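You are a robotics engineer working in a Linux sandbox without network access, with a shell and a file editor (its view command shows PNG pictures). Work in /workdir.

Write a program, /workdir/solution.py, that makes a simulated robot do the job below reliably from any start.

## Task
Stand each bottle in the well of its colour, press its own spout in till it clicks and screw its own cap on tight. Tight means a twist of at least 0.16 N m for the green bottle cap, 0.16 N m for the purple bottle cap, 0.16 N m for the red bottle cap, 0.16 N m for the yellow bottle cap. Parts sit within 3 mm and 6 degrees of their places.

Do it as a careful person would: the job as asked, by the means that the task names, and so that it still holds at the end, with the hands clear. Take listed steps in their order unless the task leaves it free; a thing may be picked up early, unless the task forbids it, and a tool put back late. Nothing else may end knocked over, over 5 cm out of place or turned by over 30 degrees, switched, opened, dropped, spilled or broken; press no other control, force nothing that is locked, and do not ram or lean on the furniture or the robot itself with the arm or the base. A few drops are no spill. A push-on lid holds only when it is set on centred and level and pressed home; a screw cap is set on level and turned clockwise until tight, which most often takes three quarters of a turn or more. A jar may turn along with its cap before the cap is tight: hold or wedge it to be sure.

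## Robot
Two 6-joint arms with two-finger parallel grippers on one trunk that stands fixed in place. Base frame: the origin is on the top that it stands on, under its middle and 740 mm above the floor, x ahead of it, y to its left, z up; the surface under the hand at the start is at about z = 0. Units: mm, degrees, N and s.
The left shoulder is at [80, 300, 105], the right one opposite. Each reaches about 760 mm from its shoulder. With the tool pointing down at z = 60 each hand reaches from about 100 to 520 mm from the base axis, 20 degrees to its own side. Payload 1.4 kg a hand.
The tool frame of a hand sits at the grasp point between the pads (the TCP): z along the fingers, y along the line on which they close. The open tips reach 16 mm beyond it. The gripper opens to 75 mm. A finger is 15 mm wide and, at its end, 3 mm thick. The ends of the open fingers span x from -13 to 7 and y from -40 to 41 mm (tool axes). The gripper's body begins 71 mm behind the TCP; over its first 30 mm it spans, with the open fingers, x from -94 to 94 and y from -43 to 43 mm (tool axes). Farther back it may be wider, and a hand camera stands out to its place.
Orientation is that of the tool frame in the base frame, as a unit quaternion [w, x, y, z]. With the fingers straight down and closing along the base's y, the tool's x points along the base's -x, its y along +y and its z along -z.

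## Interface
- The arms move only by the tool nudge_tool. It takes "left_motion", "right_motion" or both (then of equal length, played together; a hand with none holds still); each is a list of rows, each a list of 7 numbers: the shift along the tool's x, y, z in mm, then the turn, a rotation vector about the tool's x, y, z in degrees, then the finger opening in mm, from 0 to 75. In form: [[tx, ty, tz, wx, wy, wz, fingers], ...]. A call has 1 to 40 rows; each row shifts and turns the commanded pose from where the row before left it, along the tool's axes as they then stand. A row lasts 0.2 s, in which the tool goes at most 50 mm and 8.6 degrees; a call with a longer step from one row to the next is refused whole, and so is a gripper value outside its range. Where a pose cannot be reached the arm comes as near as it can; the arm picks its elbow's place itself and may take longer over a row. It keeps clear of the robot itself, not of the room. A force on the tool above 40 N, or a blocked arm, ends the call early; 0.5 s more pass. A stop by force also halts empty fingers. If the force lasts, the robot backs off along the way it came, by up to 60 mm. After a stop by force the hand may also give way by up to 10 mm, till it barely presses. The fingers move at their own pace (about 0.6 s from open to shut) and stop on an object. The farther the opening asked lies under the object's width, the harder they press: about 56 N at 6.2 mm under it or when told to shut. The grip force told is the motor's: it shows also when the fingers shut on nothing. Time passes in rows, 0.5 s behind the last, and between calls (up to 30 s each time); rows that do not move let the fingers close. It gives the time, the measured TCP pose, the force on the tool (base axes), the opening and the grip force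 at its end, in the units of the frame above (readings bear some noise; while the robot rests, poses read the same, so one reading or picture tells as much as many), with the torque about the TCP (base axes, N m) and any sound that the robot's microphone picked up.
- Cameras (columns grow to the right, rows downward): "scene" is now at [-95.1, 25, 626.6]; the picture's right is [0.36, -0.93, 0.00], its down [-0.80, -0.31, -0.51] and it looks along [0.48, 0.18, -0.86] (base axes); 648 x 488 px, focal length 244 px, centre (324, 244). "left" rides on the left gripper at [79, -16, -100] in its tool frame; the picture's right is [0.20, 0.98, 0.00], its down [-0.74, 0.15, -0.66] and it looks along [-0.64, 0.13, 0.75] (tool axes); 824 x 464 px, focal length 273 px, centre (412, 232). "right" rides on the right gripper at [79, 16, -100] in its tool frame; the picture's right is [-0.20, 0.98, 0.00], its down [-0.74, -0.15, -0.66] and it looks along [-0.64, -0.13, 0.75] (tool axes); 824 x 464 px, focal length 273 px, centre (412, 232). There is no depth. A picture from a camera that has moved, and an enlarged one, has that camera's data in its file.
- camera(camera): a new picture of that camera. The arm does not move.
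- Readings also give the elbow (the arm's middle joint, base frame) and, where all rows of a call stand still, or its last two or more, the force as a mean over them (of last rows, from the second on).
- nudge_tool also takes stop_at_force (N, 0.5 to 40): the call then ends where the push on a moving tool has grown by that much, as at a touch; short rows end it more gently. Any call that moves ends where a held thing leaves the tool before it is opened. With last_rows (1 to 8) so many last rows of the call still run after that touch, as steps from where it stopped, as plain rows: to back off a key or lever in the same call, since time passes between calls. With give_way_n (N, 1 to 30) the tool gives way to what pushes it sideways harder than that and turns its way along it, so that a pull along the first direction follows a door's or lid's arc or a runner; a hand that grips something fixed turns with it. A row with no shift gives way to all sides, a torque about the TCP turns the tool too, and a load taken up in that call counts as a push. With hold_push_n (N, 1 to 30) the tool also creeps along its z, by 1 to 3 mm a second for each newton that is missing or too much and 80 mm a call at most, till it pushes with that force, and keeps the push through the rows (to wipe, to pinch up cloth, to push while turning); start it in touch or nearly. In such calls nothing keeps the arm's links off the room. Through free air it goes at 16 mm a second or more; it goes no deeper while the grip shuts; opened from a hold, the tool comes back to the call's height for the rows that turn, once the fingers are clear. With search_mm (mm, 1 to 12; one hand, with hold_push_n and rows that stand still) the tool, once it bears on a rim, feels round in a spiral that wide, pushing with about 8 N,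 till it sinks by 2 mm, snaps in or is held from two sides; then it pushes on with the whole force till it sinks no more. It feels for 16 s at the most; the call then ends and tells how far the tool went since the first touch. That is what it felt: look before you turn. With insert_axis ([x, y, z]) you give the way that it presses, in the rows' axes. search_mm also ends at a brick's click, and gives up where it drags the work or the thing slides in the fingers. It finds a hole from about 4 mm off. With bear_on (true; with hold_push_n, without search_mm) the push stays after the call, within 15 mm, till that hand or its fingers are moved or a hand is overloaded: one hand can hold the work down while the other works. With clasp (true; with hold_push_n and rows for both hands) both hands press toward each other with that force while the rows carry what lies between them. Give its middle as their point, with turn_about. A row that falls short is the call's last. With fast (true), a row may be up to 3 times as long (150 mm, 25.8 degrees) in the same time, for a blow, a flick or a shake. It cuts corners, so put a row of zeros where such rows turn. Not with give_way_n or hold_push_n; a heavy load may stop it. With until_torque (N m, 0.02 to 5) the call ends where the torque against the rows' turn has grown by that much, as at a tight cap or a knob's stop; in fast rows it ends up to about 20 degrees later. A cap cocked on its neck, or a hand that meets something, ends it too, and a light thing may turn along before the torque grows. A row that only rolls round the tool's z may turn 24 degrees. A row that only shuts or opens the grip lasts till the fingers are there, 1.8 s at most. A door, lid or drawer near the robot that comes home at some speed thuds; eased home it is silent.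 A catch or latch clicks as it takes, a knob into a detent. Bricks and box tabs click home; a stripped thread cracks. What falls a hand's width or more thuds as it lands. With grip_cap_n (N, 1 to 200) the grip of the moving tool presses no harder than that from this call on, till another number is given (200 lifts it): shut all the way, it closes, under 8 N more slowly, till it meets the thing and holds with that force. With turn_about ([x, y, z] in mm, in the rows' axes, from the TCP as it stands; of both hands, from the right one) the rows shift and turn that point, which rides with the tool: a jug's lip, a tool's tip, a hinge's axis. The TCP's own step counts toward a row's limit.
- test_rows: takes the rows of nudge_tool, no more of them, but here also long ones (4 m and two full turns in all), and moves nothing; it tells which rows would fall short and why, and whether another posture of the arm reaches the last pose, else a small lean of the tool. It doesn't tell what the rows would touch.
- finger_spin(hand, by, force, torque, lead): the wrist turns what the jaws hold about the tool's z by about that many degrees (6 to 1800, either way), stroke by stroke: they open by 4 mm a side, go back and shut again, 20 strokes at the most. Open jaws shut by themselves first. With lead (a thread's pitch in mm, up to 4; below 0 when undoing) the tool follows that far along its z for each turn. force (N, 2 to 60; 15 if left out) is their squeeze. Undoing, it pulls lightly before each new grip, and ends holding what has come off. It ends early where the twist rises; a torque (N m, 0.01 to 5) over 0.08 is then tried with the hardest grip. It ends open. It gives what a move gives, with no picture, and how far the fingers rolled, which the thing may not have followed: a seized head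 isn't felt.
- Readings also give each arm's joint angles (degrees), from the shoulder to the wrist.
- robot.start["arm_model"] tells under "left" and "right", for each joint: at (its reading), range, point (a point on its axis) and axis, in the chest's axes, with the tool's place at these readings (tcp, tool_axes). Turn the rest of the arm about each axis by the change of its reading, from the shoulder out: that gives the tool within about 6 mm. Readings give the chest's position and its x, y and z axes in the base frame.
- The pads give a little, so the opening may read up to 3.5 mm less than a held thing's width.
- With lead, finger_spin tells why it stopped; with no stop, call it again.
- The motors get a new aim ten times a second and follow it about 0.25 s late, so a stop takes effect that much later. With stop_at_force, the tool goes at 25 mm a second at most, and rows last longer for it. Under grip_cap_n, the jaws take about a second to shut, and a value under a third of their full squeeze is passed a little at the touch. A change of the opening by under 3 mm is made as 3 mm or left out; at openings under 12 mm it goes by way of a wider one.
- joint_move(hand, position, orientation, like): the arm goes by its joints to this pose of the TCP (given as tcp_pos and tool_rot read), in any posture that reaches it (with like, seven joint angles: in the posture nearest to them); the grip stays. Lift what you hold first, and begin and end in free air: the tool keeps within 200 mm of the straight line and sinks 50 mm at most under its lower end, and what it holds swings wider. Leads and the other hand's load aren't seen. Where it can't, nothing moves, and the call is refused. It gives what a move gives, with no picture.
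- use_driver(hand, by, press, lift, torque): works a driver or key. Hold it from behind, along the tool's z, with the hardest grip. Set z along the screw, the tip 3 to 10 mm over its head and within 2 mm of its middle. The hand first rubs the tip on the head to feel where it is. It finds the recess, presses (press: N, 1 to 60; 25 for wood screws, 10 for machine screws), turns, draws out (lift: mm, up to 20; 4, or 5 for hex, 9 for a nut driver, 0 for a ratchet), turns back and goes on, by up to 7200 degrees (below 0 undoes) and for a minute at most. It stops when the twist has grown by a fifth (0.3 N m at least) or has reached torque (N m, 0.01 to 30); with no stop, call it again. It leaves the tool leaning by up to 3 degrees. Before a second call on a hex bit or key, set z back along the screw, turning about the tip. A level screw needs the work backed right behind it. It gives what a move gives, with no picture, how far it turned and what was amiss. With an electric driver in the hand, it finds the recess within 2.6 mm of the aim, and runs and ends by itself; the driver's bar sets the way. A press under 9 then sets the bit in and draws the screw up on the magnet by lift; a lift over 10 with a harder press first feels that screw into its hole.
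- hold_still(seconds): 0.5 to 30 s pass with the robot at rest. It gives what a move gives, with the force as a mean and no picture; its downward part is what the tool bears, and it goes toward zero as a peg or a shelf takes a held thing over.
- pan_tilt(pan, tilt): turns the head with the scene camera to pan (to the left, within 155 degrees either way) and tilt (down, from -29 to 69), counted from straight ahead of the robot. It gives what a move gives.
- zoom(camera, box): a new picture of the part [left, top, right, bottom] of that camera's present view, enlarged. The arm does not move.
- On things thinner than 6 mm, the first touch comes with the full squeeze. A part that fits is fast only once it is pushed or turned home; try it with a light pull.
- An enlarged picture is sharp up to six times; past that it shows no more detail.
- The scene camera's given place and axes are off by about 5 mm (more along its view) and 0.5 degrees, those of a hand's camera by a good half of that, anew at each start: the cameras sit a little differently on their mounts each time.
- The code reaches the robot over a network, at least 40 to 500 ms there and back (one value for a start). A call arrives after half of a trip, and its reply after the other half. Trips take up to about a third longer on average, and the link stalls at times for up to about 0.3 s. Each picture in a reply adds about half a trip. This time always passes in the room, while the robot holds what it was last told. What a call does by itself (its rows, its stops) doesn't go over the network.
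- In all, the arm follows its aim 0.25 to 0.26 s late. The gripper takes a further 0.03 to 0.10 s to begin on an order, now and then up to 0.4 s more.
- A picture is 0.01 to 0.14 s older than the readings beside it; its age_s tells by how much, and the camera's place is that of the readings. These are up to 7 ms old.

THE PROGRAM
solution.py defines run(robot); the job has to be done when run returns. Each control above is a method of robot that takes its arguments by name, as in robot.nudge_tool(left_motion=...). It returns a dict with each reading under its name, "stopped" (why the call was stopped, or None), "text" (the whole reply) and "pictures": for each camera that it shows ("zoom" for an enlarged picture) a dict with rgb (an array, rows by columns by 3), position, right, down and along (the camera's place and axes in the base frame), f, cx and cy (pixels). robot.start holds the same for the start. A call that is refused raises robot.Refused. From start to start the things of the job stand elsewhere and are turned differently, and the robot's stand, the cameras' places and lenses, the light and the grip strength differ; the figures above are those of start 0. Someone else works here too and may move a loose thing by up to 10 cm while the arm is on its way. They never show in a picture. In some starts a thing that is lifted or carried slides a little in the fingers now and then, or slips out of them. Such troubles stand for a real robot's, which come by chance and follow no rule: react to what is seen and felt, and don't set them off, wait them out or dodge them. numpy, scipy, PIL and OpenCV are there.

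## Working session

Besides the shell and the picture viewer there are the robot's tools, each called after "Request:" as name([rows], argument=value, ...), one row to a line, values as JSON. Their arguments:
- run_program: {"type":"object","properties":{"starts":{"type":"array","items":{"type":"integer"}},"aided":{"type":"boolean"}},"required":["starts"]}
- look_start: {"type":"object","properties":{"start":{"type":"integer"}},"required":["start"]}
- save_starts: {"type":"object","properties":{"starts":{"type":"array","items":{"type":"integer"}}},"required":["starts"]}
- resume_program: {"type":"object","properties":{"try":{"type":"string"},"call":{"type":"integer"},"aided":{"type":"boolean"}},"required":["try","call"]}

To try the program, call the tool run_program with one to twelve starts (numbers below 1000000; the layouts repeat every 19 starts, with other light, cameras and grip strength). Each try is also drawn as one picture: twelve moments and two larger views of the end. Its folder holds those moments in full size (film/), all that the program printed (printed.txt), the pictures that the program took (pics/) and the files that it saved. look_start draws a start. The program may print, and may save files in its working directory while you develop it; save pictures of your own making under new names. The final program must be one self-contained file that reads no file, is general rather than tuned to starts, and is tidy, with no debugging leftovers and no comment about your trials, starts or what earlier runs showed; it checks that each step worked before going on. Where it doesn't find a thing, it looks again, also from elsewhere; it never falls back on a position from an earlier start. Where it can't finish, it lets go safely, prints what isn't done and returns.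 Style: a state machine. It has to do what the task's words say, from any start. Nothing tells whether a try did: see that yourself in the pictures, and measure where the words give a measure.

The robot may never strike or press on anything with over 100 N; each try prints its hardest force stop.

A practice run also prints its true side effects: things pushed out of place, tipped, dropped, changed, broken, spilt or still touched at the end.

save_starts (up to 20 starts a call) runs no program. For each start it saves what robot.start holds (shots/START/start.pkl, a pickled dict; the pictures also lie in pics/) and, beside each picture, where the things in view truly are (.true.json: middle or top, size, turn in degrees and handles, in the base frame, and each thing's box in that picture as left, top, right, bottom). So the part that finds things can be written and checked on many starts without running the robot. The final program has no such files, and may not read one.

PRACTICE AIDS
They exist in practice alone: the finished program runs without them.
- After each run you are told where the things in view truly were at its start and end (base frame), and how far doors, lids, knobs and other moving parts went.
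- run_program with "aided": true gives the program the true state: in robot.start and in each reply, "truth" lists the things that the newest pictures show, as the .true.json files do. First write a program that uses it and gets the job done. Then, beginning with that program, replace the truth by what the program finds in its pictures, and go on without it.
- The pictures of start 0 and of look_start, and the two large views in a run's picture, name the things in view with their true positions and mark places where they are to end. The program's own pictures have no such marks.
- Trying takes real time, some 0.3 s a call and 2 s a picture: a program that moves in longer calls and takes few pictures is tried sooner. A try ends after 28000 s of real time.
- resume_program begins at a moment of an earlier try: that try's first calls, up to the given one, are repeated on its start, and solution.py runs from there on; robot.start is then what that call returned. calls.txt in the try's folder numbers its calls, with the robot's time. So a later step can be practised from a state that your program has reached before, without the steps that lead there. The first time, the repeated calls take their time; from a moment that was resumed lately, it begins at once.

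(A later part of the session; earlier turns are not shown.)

```bash
cd /workdir && cat src/10_geometry.py src/20_things.py src/40_world.py
```

```text
"""Stands four bottles in their wells, presses their spouts in and screws their caps on.

Lengths are in mm, angles in degrees. Poses are 4 x 4 matrices, and most functions take
whole stacks of them.
"""
from itertools import permutations

import cv2
import numpy as np
from scipy.sparse.csgraph import dijkstra
from scipy.spatial.transform import Rotation

RNG = np.random.default_rng(0)


class Trouble(Exception):
    """A step did not work out."""


# ---------------------------------------------------------------- poses and kinematics

X, Y, Z = range(3)


def shift(x=0.0, y=0.0, z=0.0):
    xyz = np.stack(np.broadcast_arrays(x, y, z), -1)
    pose = np.tile(np.eye(4), xyz.shape[:-1] + (1, 1))
    pose[..., :3, 3] = xyz
    return pose


def turn(axis, degrees):
    angle = np.radians(degrees)
    i, j = (axis + 1) % 3, (axis + 2) % 3
    pose = np.tile(np.eye(4), np.shape(angle) + (1, 1))
    pose[..., i, i] = pose[..., j, j] = np.cos(angle)
    pose[..., j, i], pose[..., i, j] = np.sin(angle), -np.sin(angle)
    return pose


def make_pose(rotation, position):
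    pose = shift(*np.transpose(position))
    pose[..., :3, :3] = rotation.as_matrix()
    return pose


def twist(step):
    """The pose for a shift and a rotation vector."""
    return make_pose(Rotation.from_rotvec(step[..., 3:], degrees=True), step[..., :3])


def untwist(pose):
    rotation = Rotation.from_matrix(pose[..., :3, :3]).as_rotvec(degrees=True)
    return np.concatenate([pose[..., :3, 3], rotation], -1)


def nudged(pose, step, pivot):
    """The pose after a step in the axes of its parent frame, turning about the pivot."""
    return shift(*pivot) @ twist(step) @ shift(*-pivot) @ pose


def inv(pose):
    return np.linalg.inv(pose)


def apply(pose, points):
    points = np.asarray(points, float)
    moved = np.atleast_2d(points) @ np.swapaxes(pose[..., :3, :3], -1, -2) + pose[..., None, :3, 3]
    return moved[..., 0, :] if points.ndim == 1 else moved


def norm(vectors):
    return np.linalg.norm(vectors, axis=-1)


def tilt(pose):
    """The angle between a pose's z and the vertical."""
    return np.degrees(np.arccos(np.clip(pose[..., 2, 2], -1, 1)))


def grid(*axes):
    """All combinations of the given values, one to a row."""
    return np.stack(np.meshgrid(*axes, indexing='ij'), -1).reshape(-1, len(axes)).astype(float)


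def chain(q):
    """The frames of upper arm, forearm, wrist and tool in an arm's own frame."""
    q = np.moveaxis(np.asarray(q, float), -1, 0)
    upper = turn(Z, q[0]) @ shift(20) @ turn(Y, q[1])
    fore = upper @ shift(z=264) @ turn(Y, q[2])
    wrist = fore @ shift(245, 0, 60) @ turn(Y, q[3])
    tool = wrist @ shift(74) @ turn(Z, q[4]) @ turn(X, q[5]) @ shift(166.3, 0, -44) @ turn(Y, 90)
    return upper, fore, wrist, tool


def solve_chain(tool):
    """The joint angles for a tool pose in an arm's own frame; where it is too far, the elbow is straight."""
    x, y, z = np.moveaxis(apply(tool, [-44, 0, -166.3]), -1, 0)
    swing = np.degrees(np.arctan2(y, x))
    hand = turn(Z, -swing) @ tool @ turn(Y, -90)
    pitch = np.arctan2(-hand[..., 2, 0], hand[..., 0, 0])
    out, up = np.hypot(x, y) - 20 - 74 * np.cos(pitch), z + 74 * np.sin(pitch)
    span, fore = np.hypot(out, up), np.hypot(245, 60)
    span = np.clip(span, 264 - fore + 1, 264 + fore - 1e-3)
    shoulder = np.arctan2(out, up) - np.arccos((264**2 + span**2 - fore**2) / (2 * 264 * span))
    elbow = np.arccos((span**2 - 264**2 - fore**2) / (2 * 264 * fore)) - np.arctan2(245, 60)
    return np.degrees(np.stack([
        np.radians(swing), shoulder, elbow, pitch - shoulder - elbow,
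        np.arcsin(np.clip(hand[..., 1, 0], -1, 1)), np.arctan2(-hand[..., 1, 2], hand[..., 1, 1])], -1))


# ---------------------------------------------------------------- the things of the job

COLOURS = {'green': 1, 'purple': 2, 'red': 4, 'yellow': 8}      # bits of a picture's labels
PAINT, WOOD, DARK, PLAIN = 15, 16, 32, 64

RACK_TOP, WELL_FLOOR, WELL_X = 31.5, 8.0, (108.0, 36.0, -36.0, -108.0)
NECK_TOP, PLUG_LENGTH = 88.0, 9.7
RESTS_AT = {'bottle': 0.0, 'spout': 80.0, 'cap': 80.0}          # above the bottle's base, when just set on
ENDS_AT = {'bottle': 0.0, 'spout': 78.3, 'cap': 71.0}           # and when pressed or screwed home
WAY_IN = {'bottle': 23.5, 'spout': 8.0, 'cap': 31.0}            # from first touch to the rest
HOME = {'bottle': 12.0, 'spout': 4.0, 'cap': 4.0}               # this near its rest it has found its way in
PITCH = 3.0                                                     # of the caps' thread
MOST_TRIES = 12                                                 # for each part
TABLE = np.array([680, 430])                                    # how far it runs from the rack's middle
WALL = 465.0                                                    # no wall is nearer behind the rack
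SHEET = turn(X, 62)                                             # the leaflet leans back


def prism(half_x, half_y, corner, low, high, taper=1.0):
    """The vertices of an upright prism with rounded corners; all corner, it is a cylinder."""
    angle = (np.arange(48) + 0.5) * np.pi / 24
    around = np.column_stack([np.cos(angle), np.sin(angle)])
    ring = np.sign(around) * [half_x - corner, half_y - corner] + corner * around
    return np.vstack([np.insert(ring, 2, low, 1), np.insert(ring * taper, 2, high, 1)])


def rod(radius, low, high, top_radius=None):
    return prism(radius, radius, radius, low, high, (top_radius or radius) / radius)


def probes(points, bits=0, normal=(0, 0, 0)):
    """Points that show these labels (0: the thing's own colour) when they face a camera."""
    return np.array([[*point, *normal, bits] for point in points], float)


def solid(half_x, half_y, low, high, corner=0.0, at=np.eye(4)):
    return at @ shift(z=(low + high) / 2), (half_x, half_y, (high - low) / 2), corner


class Shape:
    """Convex pieces that give the outline, probes to search with, and solids to keep off.

    A part's origin is the middle of its lower end, as it is when fitted.
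    """

    def __init__(self, pieces, probe_list, solids, height=0.0, radius=0.0, blinds=()):
        self.pieces, self.probes, self.solids = pieces, np.vstack(probe_list), solids
        self.height, self.radius, self.blinds = height, radius, blinds
        self.middle = np.array([0, 0, height / 2])
        self.lying = shift(z=radius) @ turn(Y, 90) @ shift(z=-height / 2)


def bottle_shape():
    marks = [probes([[0, 0, 86], [0, 0, 80]], PLAIN | DARK)]
    for side in turn(Z, [0, 90, 180, 270]):
        marks += [probes(apply(side, grid([18], [-15, 0, 15], [3, 14, 26, 65])), 0, side[:3, 0]),
                  probes(apply(side, grid([18], [-11, 11], [35])), PLAIN | DARK, side[:3, 0]),
                  probes(apply(side, grid([16], [-15, -8, 0, 8, 15], [69.5])), 0, side[:3, :3] @ [0.5, 0, 0.7])]
    return Shape([prism(18, 18, 2.4, 0, 69.5)], marks,
                 [solid(18, 18, 0, 70, 2), solid(12, 12, 70, NECK_TOP, 12)], NECK_TOP, 18,
                 blinds=[rod(13, 70, NECK_TOP + 1)])


def spout_shape():
    pieces = [np.vstack([rod(5.75, 0, 0), rod(6.75, 1, PLUG_LENGTH)]),
              rod(10.2, PLUG_LENGTH, 18.8), rod(5.75, 18.8, 32, 1.8)]
    inner = [rod(5.6, 1.2, 6)[::8], rod(9, 10.8, 17.7)[::6], rod(3.8, 22, 30.5, 1)[::12]]
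    return Shape(pieces, [probes(np.vstack(inner))],
                 [solid(7, 7, 0, 10, 7), solid(10.2, 10.2, 10, 19, 10.2), solid(4, 4, 19, 32, 4)],
                 32, 10.3)


def cap_shape():
    inner = [rod(14.5, 1.5, 42.5)[::6], rod(14.5, 15, 29)[::8], rod(6, 12, 32)[::12]]
    return Shape([np.vstack([rod(15.85, 0, 43), rod(14.85, 44, 44)])], [probes(np.vstack(inner))],
                 [solid(16, 16, 0, 44, 16)], 44, 16)


def rack_shape():
    between = (142, 72, 0, -72, -142)
    top = [probes(grid(np.linspace(-140, 140, 9), [-30], [RACK_TOP]), WOOD),
           probes(grid(between, [-15, 5, 30], [RACK_TOP]), WOOD),
           probes(grid(np.add.outer(WELL_X, [-20, 0, 20]).ravel(), [28], [RACK_TOP]), PAINT)]
    rails = [solid(144.6, 7.4, 0, RACK_TOP, at=shift(y=y)) for y in (-26.3, 26.3)]
    blocks = [solid(17.1, 33, 0, RACK_TOP, at=shift(x)) for x in between[1:-1]]
    ends = [solid(8.8, 33, 0, RACK_TOP, at=shift(x)) for x in (-135.8, 135.8)]
    return Shape([grid([-144.6, 144.6], [-33.7, 33.7], [0, RACK_TOP])], top,
                 rails + blocks + ends + [solid(168, 14, 0, WELL_FLOOR)], RACK_TOP)


def board_shape():
    top = probes(grid(np.linspace(-96, 96, 7), [-21, 21], [15]), WOOD)
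    around = probes(np.vstack([grid([-80, 0, 80], [-40, 40], [15]), grid([-115, 115], [0], [15])]), PLAIN)
    return Shape([grid([-100, 100], [-25, 25], [0, 15])], [top, around], [solid(100, 25, 0, 15)], 15)


def leaflet_shape():
    """The leaflet is known by the three racks drawn on it; its origin is under its front edge."""
    drawn = [np.linspace(start, end, 8) for start, end in (
        ([-181, 209, 0], [-88, 192, 0]), ([-51, 61, 0], [47, 46, 0]), ([85, 64, 0], [183, 64, 0]))]
    blank = [line[::2] + [0, up, 0] for line, up in zip(drawn + drawn[::2], (-20, -21, -18, 20, 18))]
    return Shape([apply(SHEET, grid([-210, 210], [0, 300], [0]))],
                 [probes(apply(SHEET, np.vstack(drawn * 2)), PAINT | WOOD),
                  probes(apply(SHEET, np.vstack(blank)), PLAIN)],
                 [solid(215, 155, -50, 4, at=SHEET @ shift(y=150)), solid(215, 60, 0, 150, at=shift(y=140))])


SHAPES = {'fingers': Shape([], [probes([[0, 0, 0]])], []),
          'bottle': bottle_shape(), 'spout': spout_shape(), 'cap': cap_shape(),
          'rack': rack_shape(), 'board': board_shape(), 'leaflet': leaflet_shape()}
TAG = grid([-23.8, 23.8], [22.3, 34.1], [10.8, 31.9])


class Thing:
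    def __init__(self, kind, colour=None):
        self.kind, self.colour, self.shape = kind, colour, SHAPES[kind]
        self.name = f'{colour} {kind}' if colour else kind
        self.bits = COLOURS.get(colour, WOOD | PAINT if kind == 'leaflet' else WOOD)
        self.tries = self.searches = 0
        self.forget()

    def forget(self):
        self.faces = [(self.shape.pieces, self.bits)]           # outlines with their labels
        self.blinds = self.shape.blinds                         # pieces that hide these
        self.pose = None                                        # None while it isn't found
        self.held = None                                        # its pose in the tool's frame
        self.seen_from = np.inf                                 # how far off the camera was that placed it
        self.evidence = 0.0                                     # for which end of a cap is open
        self.placed = False                                     # in its well, or on its bottle
        self.done = False

    @property
    def pending(self):
        return not self.done and self.tries < MOST_TRIES

    @property
    def middle(self):
        return apply(self.pose, self.shape.middle)

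    @property
    def upright(self):
        return tilt(self.pose) < 25


# ---------------------------------------------------------------- what is where

def flipped(part, pose):
    """The same outline with the two ends changed over."""
    return pose @ shift(z=part.shape.height) @ turn(X, 180)


class World:
    def __init__(self):
        self.rack, self.board, self.leaflet = Thing('rack'), Thing('board'), Thing('leaflet')
        self.parts = {(kind, colour): Thing(kind, colour)
                      for kind in ('bottle', 'cap', 'spout') for colour in COLOURS}
        self.wells = {}

    def things(self):
        return [thing for thing in (self.rack, self.board, self.leaflet, *self.parts.values())
                if thing.pose is not None]

    def missing(self):
        return [thing for thing in (self.rack, self.leaflet, *self.parts.values()) if thing.pose is None]

    def of_kind(self, kind):
        return [self.parts[kind, colour] for colour in COLOURS]

    def due(self):
        """The parts whose turn it is: the bottles, then their spouts, then their caps."""
        colours = list(COLOURS)
        for kind in ('bottle', 'spout', 'cap'):
            parts = [self.parts[kind, colour] for colour in colours]
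            if any(part.pending and (part.pose is not None or part.searches < 3) for part in parts):
                return [part for part in parts if part.pending]
            colours = [part.colour for part in parts if part.done]
        return []

    def seat(self, part):
        """The pose in which a part comes to rest at its place, before it is pressed or screwed."""
        bottle = self.parts['bottle', part.colour]
        base = bottle.pose if bottle.placed and part is not bottle else self.rack.pose @ self.wells[part.colour]
        return base @ shift(z=RESTS_AT[part.kind])

    def place(self, part, spin):
        """Notes that a part has gone to its place."""
        part.pose, part.placed = self.seat(part) @ spin, True
        if part.kind == 'bottle':
            sunk = RACK_TOP - WELL_FLOOR + 1
            self.wells[part.colour] = self.wells[part.colour] @ spin
            part.faces = [([prism(18, 18, 2.4, sunk, 69.5)], part.bits)]
            part.blinds = [*part.blinds, prism(18.3, 18.3, 2.4, 0, sunk + 0.5)]
        if part.kind == 'spout':
            part.faces = [(part.shape.pieces[1:], part.bits)]

    def in_the_way(self, part):
        """Whether a loose part lies in this one's place."""
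        seat = apply(self.seat(part), part.shape.middle)
        return any(other is not part and other.pose is not None and not other.placed
                   and norm((other.middle - seat)[:2]) < 35 for other in self.parts.values())

    def floor(self, point):
        """The height of what a thing at this point would rest on."""
        x, y, _ = np.abs(apply(inv(self.rack.pose), point))
        if x < 145 and y < 34:
            return WELL_FLOOR if y < 19 and np.abs(x - np.array(WELL_X)).min() < 19 else RACK_TOP
        if self.board.pose is not None and (np.abs(apply(inv(self.board.pose), point))[:2] < (100, 25)).all():
            return self.board.shape.height
        return 0.0

    def find_fixtures(self, view):
        """Finds the rack with the colours of its wells, the leaflet and the spout board."""
        labels = view.labels.copy()
        for thing, bits, least in ((self.rack, WOOD | PAINT, 0.8), (self.leaflet, WOOD | PAINT, 0.7),
                                   (self.board, WOOD, 0.7)):
            patches = blobs(view, labels, bits, 1000) if thing.pose is None else ()
            found = [pose for pixels in patches
                     for pose in likely_poses(view, labels, thing, np.eye(4), pixels, 4000, least)]
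            if found:
                thing.pose = max(found, key=lambda pose: probe_shares(view, labels, thing, pose)[0])
                if thing is not self.leaflet:
                    thing.pose = Fit(view, [(thing, thing.pose, LEVEL)], reaches=(8, 5, 3, 2, 1)).poses[0]
                if thing is self.rack:
                    self.read_tags(view)
            if thing.pose is not None:
                view.wipe(labels, thing.faces, thing.pose, 3)

    def read_tags(self, view):
        points = apply(self.rack.pose @ shift(WELL_X), grid(np.arange(-20, 21, 4), [26, 30], [RACK_TOP]))
        seen = sample(view.labels, view.project(points)[0], cv2.INTER_NEAREST)
        order = max(permutations(COLOURS), key=lambda order: sum(
            (row == COLOURS[colour]).sum() for row, colour in zip(seen, order)))
        self.wells = {colour: shift(x, 0, WELL_FLOOR) for colour, x in zip(order, WELL_X)}
        self.rack.faces[1:] = [([TAG + [x, 0, 0]], COLOURS[colour]) for colour, x in zip(order, WELL_X)]

    def search(self, view, labels, part, pixels):
        """The best way in which the part could lie or stand to make this patch, with a mark.

        The coarser the picture, the more the usual way to rest and the last known one are favoured.
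        """
        coarse = np.clip(view.project(view.cast(pixels[:1], 15)[0])[1] / view.f - 0.5, 0, 0.5)
        rests = (np.eye(4), part.shape.lying) if part.kind == 'bottle' else (part.shape.lying, np.eye(4))
        guesses = [] if part.pose is None else [(part.pose, 0.3 * coarse + 0.02)]
        for height in (0.0, WELL_FLOOR, self.board.shape.height, RACK_TOP):
            if any(self.floor(point) == height for point in view.cast(RNG.choice(pixels, 12), height + 16)):
                for rest, bonus in zip(rests, (0.3 * coarse * (height == 0), 0)):
                    poses = likely_poses(view, labels, part, shift(z=height) @ rest, pixels, 1500, 0.3)
                    guesses += [(pose, bonus) for pose in poses if self.floor(apply(pose, part.shape.middle)) == height]
        best = 0.0, None
        for pose, bonus in guesses:
            fit = Fit(view, [(part, pose, ON_TABLE)], reaches=(3, 2, 1, 1))
            met, bare = probe_shares(view, labels, part, fit.poses[0])
            explained = covered(view, part, fit.poses[0], pixels)
            mark = fit.agreement[0] + (met + explained) / 2 - bare + bonus
            if met > 0.4 and bare < 0.25 and explained > 0.55 and fit.agreement[0] > 0.25 and mark > best[0]:
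                best = mark, fit.poses[0]
        return best

    def could_be_at(self, part, point):
        on_table = (np.abs(apply(inv(self.rack.pose), point)[:2]) < TABLE).all()
        return on_table and (part.pose is None or norm(point - part.middle) < 160)

    def update(self, view, doubted=None, within=np.inf):
        """Finds the loose parts again: first where they were, else round about.

        Parts beyond the given distance are left alone. A doubted part is searched for afresh
        if all of it is in the picture, and given up if its place is bare.
        """
        labels = view.labels.copy()
        view.wipe(labels, self.rack.faces, self.rack.pose, 2)
        lost = []
        for part in self.parts.values():
            if part.pose is None or part is doubted and view.frames(part):
                lost.append(part)
            elif part.placed or view.distance(part) > within or self.confirm(view, part):
                view.wipe(labels, part.faces, part.pose, 2)
            else:
                lost.append(part)
        for part in lost:
            unexplained = labels.copy()
            if self.leaflet.pose is not None:
                view.wipe(unexplained, self.leaflet.faces, self.leaflet.pose, 3)
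            found = [self.search(view, labels, part, pixels)
                     for pixels in blobs(view, unexplained, part.bits, part.shape.radius * part.shape.height / 4)
                     if self.could_be_at(part, view.cast(pixels, part.shape.height / 2).mean(0))]
            mark, pose = max(found, key=lambda hit: hit[0], default=(0, None))
            if mark > 0.9 and self.could_be_at(part, apply(pose, part.shape.middle)):
                self.record(view, part, pose)
                view.wipe(labels, part.faces, pose, 2)
            elif part is doubted and part.pose is not None and not self.confirm(view, part):
                part.forget()

    def sight(self, view, doubt, within=0.0, rack_spread=FIXED):
        """Fits the camera together with all that is in plain sight, and keeps the poses within a distance."""
        guesses = []
        for thing in self.things():
            if thing is self.rack:
                guesses.append((thing, thing.pose, rack_spread))
            elif thing.placed and thing.kind == 'bottle':
                guesses.append((thing, self.seat(thing), SEATED))
            elif thing.held is None and not thing.placed and thing is not self.leaflet:
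                if probe_shares(view, view.labels, thing, thing.pose)[0] > 0.2:
                    guesses.append((thing, thing.pose, ON_TABLE))
        fit = Fit(view, guesses, doubt, (3, 2, 1))
        guesses = [guess for guess, agreement in zip(guesses, fit.agreement)
                   if agreement > (0.5 if guess[2] is ON_TABLE else 0.2)]
        fit = Fit(view, guesses, doubt, (3, 2, 1, 0.6), fit.step)
        for (thing, _, _), pose in zip(guesses, fit.poses):
            if view.distance(thing) < within:
                for part in self.parts.values():
                    if thing.placed and part.placed and part.colour == thing.colour and part is not thing:
                        part.pose = pose @ inv(thing.pose) @ part.pose
                thing.pose = pose
        return fit

    def confirm(self, view, part):
        """Whether the picture shows the part where it was, or hides that place."""
        there = probe_shares(view, view.labels, part, part.pose)[1] < 0.25
        if not there or view.distance(part) < 1.5 * part.seen_from:
            fit = Fit(view, [(part, part.pose, ON_TABLE)], reaches=(5, 3, 2, 1))
            if fit.agreement[0] > 0.6 and probe_shares(view, view.labels, part, fit.poses[0])[0] > 0.85:
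                self.record(view, part, fit.poses[0])
                return True
        return there

    def record(self, view, part, pose):
        """Notes a part's pose; which end of a cap is open rests on all the pictures of it."""
        if part.kind == 'cap':
            agrees = 0
            if part.pose is not None and norm(part.middle - apply(pose, part.shape.middle)) < 20:
                agrees = np.round(part.pose[:3, 2] @ pose[:3, 2])
            evidence = rib_contrast(view, part, pose) + agrees * min(part.evidence, 0.6)
            pose, part.evidence = (pose if evidence >= 0 else flipped(part, pose)), abs(evidence)
        part.pose = pose
        part.seen_from = view.distance(part)
```

```bash
cd /workdir && cat src/30_vision.py; cat dev/debug.py dev/st.py dev/ed.py dev/show.sh
```

```text
# ---------------------------------------------------------------- vision

EDGE_NOISE = 0.2                # of an outline, per stretch of EDGE_STRETCH
EDGE_STRETCH = 8.0
EDGE_CONTRAST = 8.0             # the least step in colour across an edge
FIXED = np.full(6, 1e-3)        # spreads of a pose: three shifts, three turns
ON_TABLE = np.array([20, 20, 0.3, 1, 1, 20])
SEATED = np.array([0.7, 0.7, 0.2, 0.3, 0.3, 1.5])
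LEVEL = np.array([20, 20, 1e-3, 1e-3, 1e-3, 20])


def white_of(rgb):
    """The colour cast of a picture, from its bright grey parts."""
    pixels = rgb[::3, ::3].reshape(-1, 3).astype(np.float32) + 1
    high, low = pixels.max(1), pixels.min(1)
    grey = (high > 0.75 * np.percentile(high, 90)) & (high - low < 0.25 * high) & (high < 250)
    if grey.sum() < 100:
        return np.ones(3)
    return np.median(pixels[grey] / pixels[grey].mean(1, keepdims=True), 0)


def camera_pose(picture):
    axes = np.column_stack([picture['right'], picture['down'], picture['along']])
    return make_pose(Rotation.from_matrix(axes), picture['position'])


def stitch(tiles):
    """Joins enlarged parts of one view into one picture."""
    cx, cy = (max(tile[key] for tile in tiles) for key in ('cx', 'cy'))
    corners = [(round(cy - tile['cy']), round(cx - tile['cx'])) for tile in tiles]
    height, width = tiles[0]['rgb'].shape[:2]
    rgb = np.zeros((*(np.max(corners, 0) + (height, width)), 3), np.uint8)
    for (top, left), tile in zip(corners, tiles):
        rgb[top:top + height, left:left + width] = tile['rgb']
    return dict(tiles[0], rgb=rgb, cx=cx, cy=cy)


def sample(image, pixels, how=cv2.INTER_LINEAR):
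    pixels = pixels.astype(np.float32)
    return cv2.remap(image, pixels[..., 0], pixels[..., 1], how, borderMode=cv2.BORDER_REPLICATE)


class View:
    """A picture with its camera's pose and a colour label for each pixel."""

    def __init__(self, picture, white, pose):
        self.pose, self.f = pose, picture['f']
        self.centre = np.array([picture['cx'], picture['cy']]) - 0.5
        self.size = np.array(picture['rgb'].shape[1::-1])
        self.rgb = cv2.GaussianBlur(picture['rgb'] / np.float32(white), (0, 0), 0.7)
        hue, saturation, value = cv2.split(cv2.cvtColor(self.rgb, cv2.COLOR_RGB2HSV))
        self.labels = np.where(value < 0.45 * np.percentile(value[::4, ::4], 80), DARK, PLAIN).astype(np.uint8)
        for bits, low, high, least in ((WOOD, 18, 40, 0.27), (1, 85, 135, 0.27), (2, 250, 330, 0.18),
                                       (4, 335, 370, 0.22), (8, 35.5, 55, 0.45)):
            self.labels[((hue - low) % 360 < high - low) & (saturation > least)
                        & (saturation * value > 12)] = bits

    def project(self, points):
        """Pixels and depths of points."""
        local = apply(inv(self.pose), points)
        depth = np.maximum(local[..., 2], 1e-3)
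        return self.centre + self.f * local[..., :2] / depth[..., None], depth

    def in_front(self, piece):
        """The vertices of that part of a convex piece which is in front of the lens."""
        depth = apply(inv(self.pose), piece)[:, Z] - 10
        front, behind = np.flatnonzero(depth > 0), np.flatnonzero(depth <= 0)
        shares = depth[front, None] / (depth[front, None] - depth[behind])
        cuts = piece[front, None] + shares[..., None] * (piece[behind] - piece[front, None])
        return np.vstack([piece[front], cuts.reshape(-1, 3)])

    def shows(self, pixels, border=0):
        return ((pixels >= border) & (pixels < self.size - 1 - border)).all(-1)

    def distance(self, thing):
        return norm(thing.middle - self.pose[:3, 3])

    def frames(self, thing):
        """Whether all of the thing is within the picture."""
        return self.shows(self.project(apply(thing.pose, np.vstack(thing.shape.pieces)))[0]).all()

    def cast(self, pixels, height):
        """Where the rays through pixels come down to a height."""
        rays = np.insert((pixels - self.centre) / self.f, 2, 1, 1) @ self.pose[:3, :3].T
        length = (height - self.pose[2, 3]) / np.minimum(rays[:, 2], -1e-3)
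        return self.pose[:3, 3] + length[:, None] * rays

    def wipe(self, labels, faces, pose, margin):
        """Takes the labels of some faces out, where these are in the picture."""
        for pieces, bits in faces:
            for piece in pieces:
                pixels, depth = self.project(self.in_front(apply(pose, piece)))
                if len(pixels):
                    hull = cv2.convexHull(np.round(pixels).astype(np.int32))
                    mask = np.zeros_like(labels)
                    cv2.fillConvexPoly(mask, hull, bits)
                    cv2.polylines(mask, [hull], True, bits, 1 + min(99, int(2 * margin * self.f / depth.mean())))
                    labels &= ~mask


def probe_counts(view, labels, thing, poses):
    """For each pose, how many probes fall on their labels, on bare background, and in sight at all."""
    table = thing.shape.probes
    wanted = np.where(table[:, 6] > 0, table[:, 6], thing.bits).astype(np.uint8)
    pixels, _ = view.project(apply(poses, table[:, :3]))
    eye = apply(inv(poses), view.pose[:3, 3])
    facing = (eye @ table[:, 3:6].T - (table[:, :3] * table[:, 3:6]).sum(1)) / norm(eye)[:, None]
    weights = np.where(table[:, 3:6].any(1), np.maximum(facing - 0.1, 0), 1)
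    seen = sample(labels, pixels, cv2.INTER_NEAREST) * view.shows(pixels)
    met = seen & wanted > 0
    return (weights * met).sum(-1), (weights * (~met & (seen == PLAIN))).sum(-1), weights.sum(-1) + 1e-6


def probe_shares(view, labels, thing, pose):
    (met,), (bare,), (total,) = probe_counts(view, labels, thing, pose[None])
    return met / total, bare / total


def likely_poses(view, labels, thing, rest, pixels, tries, least):
    """Slides and turns the thing, resting as given, to the few places that suit this patch best."""
    table = thing.shape.probes
    anchors = table[table[:, 6] < PLAIN, :3]
    yaw = RNG.uniform(0, 360, tries)
    anchor = apply(turn(Z, yaw) @ rest, RNG.choice(anchors, (tries, 1)))[:, 0]
    places = np.column_stack([(view.cast(RNG.choice(pixels, tries), anchor[:, 2]) - anchor)[:, :2], yaw])

    def poses(places):
        return shift(places[:, 0], places[:, 1]) @ turn(Z, places[:, 2]) @ rest

    def score(places):
        met, bare, total = probe_counts(view, labels, thing, poses(places))
        return (met - bare / 2) / (np.percentile(total, 90) + 1e-6)

    size = np.ptp(anchors, axis=0).max()
    scores = score(places)
    sector = (yaw // 45).astype(int)
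    places = places[[np.where(sector == i, scores, -9).argmax() for i in range(8)]]
    for scale in (1, 0.7, 0.5, 0.35, 0.25):
        steps = RNG.normal(size=(len(places), 60, 3)) * [size**0.5, size**0.5, 110 / size**0.5] * scale * 0.7
        steps[:, 0] = 0
        tried = places[:, None] + steps
        scores = score(tried.reshape(-1, 3)).reshape(len(places), -1)
        places = tried[np.arange(len(places)), scores.argmax(1)]
    scores = scores.max(1)
    return [poses(places)[i] for i in np.argsort(-scores)[:4] if scores[i] > max(least, scores.max() - 0.15)]


def likely_step(view, things, covariance):
    """The step of the camera, within its doubt, that brings the things' probes onto their labels."""
    root, best = np.linalg.cholesky(covariance), np.zeros(6)
    for scale in (1.3, 0.6, 0.4, 0.25, 0.15):
        tried = best + scale * RNG.normal(size=(800, 6))
        moves = inv(nudged(np.eye(4), tried @ root.T, view.pose[:3, 3]))
        costs = 0.15 * norm(tried)**2
        for thing in things:
            met, bare, _ = probe_counts(view, view.labels, thing, moves @ thing.pose)
            costs += (bare - met) * (0.3 if thing.colour else 1)
        best = tried[np.argsort(costs)[:6]].mean(0)
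    return root @ best


def blobs(view, labels, bits, least_area):
    """The pixels of each patch of these labels that is large enough, in mm^2 on the table."""
    count, index, stats, middles = cv2.connectedComponentsWithStats((labels & bits > 0).astype(np.uint8))
    spots = view.cast(np.nan_to_num(middles), 15)
    area = stats[:, 4] * (view.project(spots)[1] / view.f)**2
    for i in 1 + np.flatnonzero(((area > least_area) & (stats[:, 4] > 20) & (norm(spots) < 1200))[1:]):
        left, top, width, height = stats[i, :4]
        yield np.argwhere(index[top:top + height, left:left + width] == i)[:, ::-1] + [left, top]


def covered(view, thing, pose, pixels):
    """The share of these pixels that the thing would cover."""
    mask = np.full_like(view.labels, thing.bits)
    view.wipe(mask, thing.faces, pose, 1)
    return (mask[pixels[:, 1], pixels[:, 0]] == 0).mean()


def outline(view, pieces, blinds=()):
    """Points on the outline of convex pieces, with the outward direction in the picture."""
    hulls = []
    for piece in [*pieces, *blinds]:
        piece = view.in_front(piece)
        if len(piece):
            pixels = view.project(piece)[0]
            order = cv2.convexHull(pixels.astype(np.float32), returnPoints=False).ravel()
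            sides = np.roll(pixels[order], -1, 0) - pixels[order]
            hulls.append((piece[order], pixels[order], sides[:, ::-1] * [1, -1] / (norm(sides)[:, None] + 1e-9)))
    points, normals = [np.zeros((0, 3))], [np.zeros((0, 2))]
    for corners, _, outward in hulls[:max(0, len(hulls) - len(blinds))]:
        sides = np.roll(corners, -1, 0) - corners
        ends = np.cumsum(norm(sides))
        along = np.arange(0.5, ends[-1], 1.0)
        i = np.searchsorted(ends, along)
        on = corners[i] + sides[i] * (1 - (ends[i] - along) / norm(sides)[i])[:, None]
        pixels = view.project(on)[0]
        free = view.shows(pixels, 4)
        for other, other_pixels, other_outward in hulls:
            if other is not corners:
                free &= ((pixels + outward[i]) @ other_outward.T - (other_pixels * other_outward).sum(1)).max(1) > 0.5
        points.append(on[free])
        normals.append(outward[i][free])
    return np.vstack(points), np.vstack(normals)


def find_edges(view, bits, pixels, normals, reach):
    """How far out along each normal the labels end, in pixels; NaN where no clear edge is near."""
    rows = np.arange(len(pixels))
    steps = np.arange(-np.ceil(reach) - 2, np.ceil(reach) + 3)
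    labels = sample(view.labels, pixels[:, None] + steps[:, None] * normals[:, None], cv2.INTER_NEAREST)
    inside = labels & bits > 0
    ends = inside[:, :-3] & inside[:, 1:-2] & ~inside[:, 2:-1] & ~inside[:, 3:] & (labels[:, 3:] > 0)
    nearest = np.where(ends, np.abs(steps[1:-2] + 0.5), np.inf).argmin(1)
    coarse = steps[nearest + 1] + 0.5
    fine = np.arange(-3.5, 3.6, 0.5)
    line = pixels[:, None] + (coarse[:, None] + fine)[..., None] * normals[:, None]
    colours = sum(sample(view.rgb, line + aside * normals[:, None, ::-1] * [1, -1]) for aside in (-1, 0, 1))
    slope = norm(colours[:, 2:] - colours[:, :-2])
    peak = slope[:, 1:-1].argmax(1) + 1
    before, top, after = (slope[rows, peak + i] for i in (-1, 0, 1))
    vertex = np.clip(0.5 * (before - after) / np.minimum(before - 2 * top + after, -1e-6), -1, 1)
    clear = ends[rows, nearest] & (norm(colours[:, 0] - colours[:, -1]) > 3 * EDGE_CONTRAST)
    return np.where(clear, coarse + fine[peak + 1] + 0.5 * vertex, np.nan)


def outline_misses(view, thing, pose, reach):
    """Outline points, the way outward at each, the gap to the edge, and whether nothing hides it."""
    found = [np.zeros((0, 8))]
    for pieces, bits in thing.faces:
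        points, normals = outline(view, [apply(pose, piece) for piece in pieces],
                                  [apply(pose, piece) for piece in thing.blinds])
        if len(points):
            pixels, depth = view.project(points)
            gaps = find_edges(view, bits, pixels, normals, 1 + reach * view.f / np.median(depth))
            lean = -(normals * (pixels - view.centre)).sum(1) / view.f
            ways = np.column_stack([normals, lean]) @ view.pose[:3, :3].T
            within = sample(view.labels, (pixels - 2 * normals)[None], cv2.INTER_NEAREST)[0]
            found.append(np.column_stack([points, ways, gaps * depth / view.f, within & (bits | PLAIN) > 0]))
    found = np.vstack(found)
    return found[:, :3], found[:, 3:6], found[:, 6], found[:, 7]


class Fit:
    """Moves a camera and things, each within its spread, till outlines lie on the picture's edges.

    `poses` and `agreement` (the share of the outline that was met) follow the order of
    `guesses`, which are (thing, pose, spread); `step` and `covariance` are the camera's.
    """

    def __init__(self, view, guesses, camera_covariance=np.diag(FIXED**2), reaches=(5, 3, 2, 1, 1),
                 first=np.zeros(6)):
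        start = view.pose
        self.poses = [pose for _, pose, _ in guesses]
        pivots = [start[:3, 3]] + [apply(pose, thing.shape.middle) for thing, pose, _ in guesses]
        prior = np.diag(np.concatenate([np.zeros(6)] + [spread**-2.0 for _, _, spread in guesses]))
        prior[:6, :6] = inv(camera_covariance)
        steps = np.append(first, np.zeros(len(prior) - 6))
        view.pose = nudged(start, first, pivots[0])
        for reach in reaches:
            rows, gaps, self.agreement = [np.zeros((0, len(prior)))], [[]], []
            for i, (thing, _, _) in enumerate(guesses, 1):
                points, ways, gap, in_sight = outline_misses(view, thing, self.poses[i - 1], reach)
                row = np.zeros((len(gap), len(prior)))
                for k, sign in ((0, -1), (i, 1)):
                    lever = points - pivots[k] - steps[6 * k:6 * k + 3]
                    row[:, 6 * k:6 * k + 6] = sign * np.hstack([ways, np.radians(np.cross(lever, ways))])
                slack = 0.5 + 0.5 * view.project(pivots[i])[1] / view.f
                self.agreement.append(np.nansum(np.exp(-0.5 * (gap / slack)**2)) / max((0.5 + 0.5 * in_sight).sum(), 50))
                rows.append(row[np.isfinite(gap)])
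                gaps.append(gap[np.isfinite(gap)])
            rows, gaps, change = np.vstack(rows), np.concatenate(gaps), np.zeros(len(prior))
            for tolerance in reach * np.array([1, 0.5, 0.3, 0.3]):
                weights = 1 / (1 + ((gaps - rows @ change) / tolerance)**2)**2
                weights /= EDGE_STRETCH * max(EDGE_NOISE, reach / 8)**2
                information = prior + rows.T @ (weights[:, None] * rows)
                change = np.linalg.solve(information, rows.T @ (weights * gaps) - prior @ steps)
            steps += change
            view.pose, *self.poses = (nudged(pose, step, pivot) for pose, step, pivot in zip(
                [start] + [pose for _, pose, _ in guesses], steps.reshape(-1, 6), pivots))
        self.step, self.covariance = steps[:6], inv(information)[:6, :6]
        self.camera, view.pose = view.pose, start


def rib_contrast(view, cap, pose):
    """Above 0 if the cap's ribs are at the end that this pose takes for the open one."""
    eye = apply(inv(pose), view.pose[:3, 3])
    angle = np.arctan2(eye[1], eye[0]) + np.radians(np.arange(-51, 52, 1.5))
    roughness = []
    for heights in (np.arange(3, 19), np.arange(26, 42)):
        points = np.column_stack([np.tile(16 * np.cos(angle), 16), np.tile(16 * np.sin(angle), 16),
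                                  np.repeat(heights, len(angle))])
        pixels = view.project(apply(pose, points))[0].reshape(16, -1, 2)
        own = (sample(view.labels, pixels, cv2.INTER_NEAREST) == cap.bits) & view.shows(pixels)
        lines = sample(view.rgb, pixels).sum(2).reshape(2, 8, -1).mean(1)
        own = own.reshape(2, 8, -1).all(1)
        bends = np.abs(lines[:, :-8] - 2 * lines[:, 4:-4] + lines[:, 8:])[own[:, :-8] & own[:, 4:-4] & own[:, 8:]]
        if len(bends) < 30:
            return 0.0
        roughness.append(np.percentile(bends, 60) + 1)
    return np.log(roughness[0] / roughness[1])


def take_picture(robot, camera, pose, points=None, margin=0.0):
    """A camera's whole picture, or the part that shows the points with a margin, enlarged."""
    if points is None:
        return robot.camera(camera=camera)['pictures'][camera]
    whole = robot.start['pictures'][camera]
    size = np.array(whole['rgb'].shape[1::-1])
    local = apply(inv(pose), np.atleast_2d(points))
    depth = np.maximum(local[:, 2:], 30)
    low, high = (np.clip(size / 2 + whole['f'] * (local[:, :2] + way) / depth, 0, size) for way in (-margin, margin))
    low, high = low.min(0), high.max(0)
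    half = size / 2 * np.clip(((high - low) / size).max(), 1 / 6, 1)
    middle = np.clip((low + high) / 2, half, size - half)
    return robot.zoom(camera=camera, box=[round(edge) for edge in (*(middle - half), *(middle + half))])['pictures']['zoom']

# ================= DEV ONLY
import pickle, base64, zlib, time, traceback
np.set_printoptions(precision=1, suppress=True, linewidth=170)
LOG = open('log.txt', 'w'); G = dict(n=0, truth={}, job=None, pic=0)
def log(*a):
    print(f'[{G["n"]}]', *a, file=LOG); LOG.flush()
class Rob:
    def __init__(s, r): s.r = r; s.start = r.start; s.Refused = r.Refused
    def __getattr__(s, k):
        f = getattr(s.r, k)
        def g(**kw):
            G['n'] += 1
            r = f(**kw); G['last'] = r
            for t in r.get('truth') or (): G['truth'][t['name']] = t
            if k in ('nudge_tool', 'joint_move'):
                h = 'left' if 'left_motion' in kw or kw.get('hand') == 'left' else 'right'
                G.setdefault('trace', []).append((G['n'], h, {a: b for a, b in kw.items()}, {a: b for a, b in r.items() if a not in ('pictures', 'truth')}))
                if r['stopped'] or any('out of reach' in key for key in r): log('STOP', r['stopped'], [(key, r[key]) for key in r if 'out of reach' in key])
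                for key in r:
                    if 'sound' in key or 'hear' in key: log('SOUND', key, r[key])
            return r
        return g
def overlay(v, items, tag):
    im = np.clip(v.rgb, 0, 255).astype(np.uint8)
    for t, M in items:
        for pieces, _ in t.faces:
            P, _ = outline(v, [apply(M, p) for p in pieces])
            for p in v.project(P)[0]: cv2.circle(im, tuple(np.round(p).astype(int)), 0, (0, 255, 255))
    cv2.imwrite(f'd{G["n"]:04d}_{tag}.jpg', im[..., ::-1], [1, 92])
_fit = Fit.__init__
def _f(s, view, guesses, camera_covariance=np.diag(FIXED**2), reaches=(5, 3, 2, 1, 1), first=np.zeros(6)):
    _fit(s, view, guesses, camera_covariance, reaches, first)
    if (reaches[-1] == 0.6 or reaches[0] == 6) and DEBUG:
        log('fit', s.step, np.sqrt(np.diag(s.covariance))[:3], ' '.join(f'{t.name}:{a:.2f}' + (str((M - M0)[:3, 3]) if t.held is not None else '') for (t, M0, _), M, a in zip(guesses, s.poses, s.agreement)))
        p, view.pose = view.pose, s.camera
        overlay(view, [(g[0], M) for g, M in zip(guesses, s.poses)], 'fit'); view.pose = p
Fit.__init__ = _f
_rec = World.record
def _r(s, view, part, pose):
    old = part.pose; _rec(s, view, part, pose)
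    if old is None: log('found', part.name, part.middle, f'tilt {tilt(part.pose):.0f} ev {part.evidence:.2f}')
    elif old[:3, 2] @ part.pose[:3, 2] < 0.9 or norm(apply(old, part.shape.middle) - part.middle) > 12: log('changed', part.name, apply(old, part.shape.middle), part.middle, f'dot {old[:3, 2] @ part.pose[:3, 2]:.1f} ev {part.evidence:.2f}')
World.record = _r
class P(pickle.Pickler):
    def persistent_id(s, o): return 'R' if isinstance(o, Rob) else ('C', o.__name__) if isinstance(o, type) and globals().get(o.__name__) is o and o.__module__ == Job.__module__ else None
class U(pickle.Unpickler):
    def persistent_load(s, i): return G['rob'] if i == 'R' else globals()[i[1]]
_step = Job.step
def _s(job, state):
    for a in job.arms: a.reply = {k: v for k, v in a.reply.items() if k not in ('pictures', 'truth', 'arm_model')}
    with open(f's{G["n"]:04d}_{state.__name__}.pkl', 'wb') as f: P(f).dump((job, state.__name__, G['n']))
    m = job.move; t0 = time.process_time()
    log('==', state.__name__, *([m.part.name, m.arm.side, 'stage' if m.goal is not None else '', f'cost {m.cost:.1f} w{m.hold.width} o{m.opening} pitch {tilt(m.tool) - 90:.0f}'] if m and state.__name__ in ('approach', 'grasp') else []), f't={G.get("last", {}).get("time", 0):.0f} cpu={t0:.0f}')
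    if STOP(job, state.__name__): return None
    def wrapped():
        try: return state()
        except Exception as e:
            if not isinstance(e, Trouble): log(traceback.format_exc()); G['crashes'] = G.get('crashes', 0) + 1
            raise
    wrapped.__name__ = state.__name__
    if G.get('crashes', 0) > 1: return None
    return _step(job, wrapped)
Job.step = _s
_print = print
def print(*a, **k):
    if 'file' not in k: log(*a)
    if 'file' in k or not str(a[0]).startswith('  '): _print(*a, **k)
def run(robot):
    G['rob'] = r = Rob(robot)
    try:
        if RESUME:
            import io
            job, name, G['n'] = U(io.BytesIO(zlib.decompress(base64.b64decode(RESUME)))).load()
            r.start = dict(robot.start, pictures={k: dict(rgb=np.zeros(s, np.uint8), f=f) for k, (s, f) in CAMS.items()})
            G['job'] = job
            for t in (job.world.rack, job.world.board, job.world.leaflet, *job.world.parts.values()):
                if not hasattr(t, 'seen_from'): t.seen_from = np.inf
            for a in job.arms:
                if not hasattr(a, 'first_q'): a.first_q = np.array([0, 25, -16, 81, 0, 0.]); a.calibrations = 1
            if not hasattr(job, 'part'): job.part = job.move.part
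            G['head'] = r.start['head pan, tilt'] = robot.start.get('head pan, tilt')
            state = getattr(job, FIRST or name)
            while state: state = job.step(state)
        else:
            G['job'] = job = Job(r); job.run()
    except Exception: _print(traceback.format_exc()[-1500:]); log(traceback.format_exc())
    pickle.dump(G.get('trace'), open('trace.pkl', 'wb'))
    _print('calls', G['n'], 'done', ''.join(p.colour[0] + p.kind[0] + ' ' for p in G['job'].world.parts.values() if p.done))
exec(open('dev/lib.py').read())
from PIL import Image
class Rob:
    start=None
class U(pickle.Unpickler):
    def persistent_load(s,i): return Rob() if i=='R' else globals()[i[1]]
def rundir(run): return glob.glob(f'runs/{run}*')[0]
def load(run,n):
    d=rundir(run);f=[f for f in sorted(glob.glob(d+'/s[0-9]*.pkl')) if int(f.split('/')[-1][1:5])<=n][-1]
    return U(open(f,'rb')).load()[0]
def picture(run,n):
    d=rundir(run);C=[int(l.split()[0]) for l in open(d+'/calls.txt') if l.split()[-1] in('camera','zoom')]
    F=sorted((f for f in glob.glob(d+'/pics/*.json') if 'true' not in f and '/000_' not in f),key=lambda f:int(f.split('/')[-1].split('_')[0]))
    f=F[C.index(n)];p=json.load(open(f));p['rgb']=np.array(Image.open(f[:-4]+'png').convert('RGB'));return p
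def trace(run): return pickle.load(open(rundir(run)+'/trace.pkl','rb'))
def handview(arm,p):
    arm.reading=camera_pose(p)@inv(arm.given_mount);v=View(p,arm.white,arm.pose@arm.mount)
    v.wipe(v.labels,[(finger_pieces(arm.width,-50),DARK|PLAIN)],arm.pose,1);return v
def who(sp,q,op):
    arm=sp.arm;fr=arm.frames(q[None]);hand=hand_spheres(arm.sign,op)
    if sp.load is not None:
        p=skin(sp.load.shape);hand=np.vstack([hand,np.column_stack([apply(sp.load.held,p[:,:3]),p[:,3]])])
    sph=(*LINK_SPHERES,hand);C=np.concatenate([apply(f,g[:,:3]) for f,g in zip(fr,sph)],1);R=np.vstack(sph)[:,3]
    S=sp.solids
    for s in S:
        sp.solids=[s];d=sp.distances(C,R)[0]
        if d.min()<12: print('    solid',s[0][:3,3],np.array(s[1]),'gap',d.min().round(1),'sphere',np.vstack(sph)[d.argmin()])
    sp.solids=S;print('   q',q,'clear',np.ravel(sp.clearances(q[None],op)),'gaps',sp.gaps(q[None],op))
import glob
def sub(f,a,b,n=1):
    f=glob.glob(f'/workdir/src/{f}*')[0] if f[0].isdigit() else f
    s=open(f).read();assert a in s,(f,a);open(f,'w').write(s.replace(a,b,n))
def between(f,a,b,new):
    f=glob.glob(f'/workdir/src/{f}*')[0] if f[0].isdigit() else f
    s=open(f).read();i=s.index(a);j=s.index(b,i) if b else len(s);open(f,'w').write(s[:i]+new+s[j:])
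#!/bin/bash
# show.sh RUNPREFIX : condensed logs
for d in /workdir/runs/$1*; do echo "#### $d"; grep -v -E "\] fit |== (carry|choose|fit|grasp)|twist|step |SOUND heard snap|\]   (in|home|inspect|press) |^\[11\] found|held thing|until|torque" $d/log.txt | cut -c1-${2:-170}; done
```

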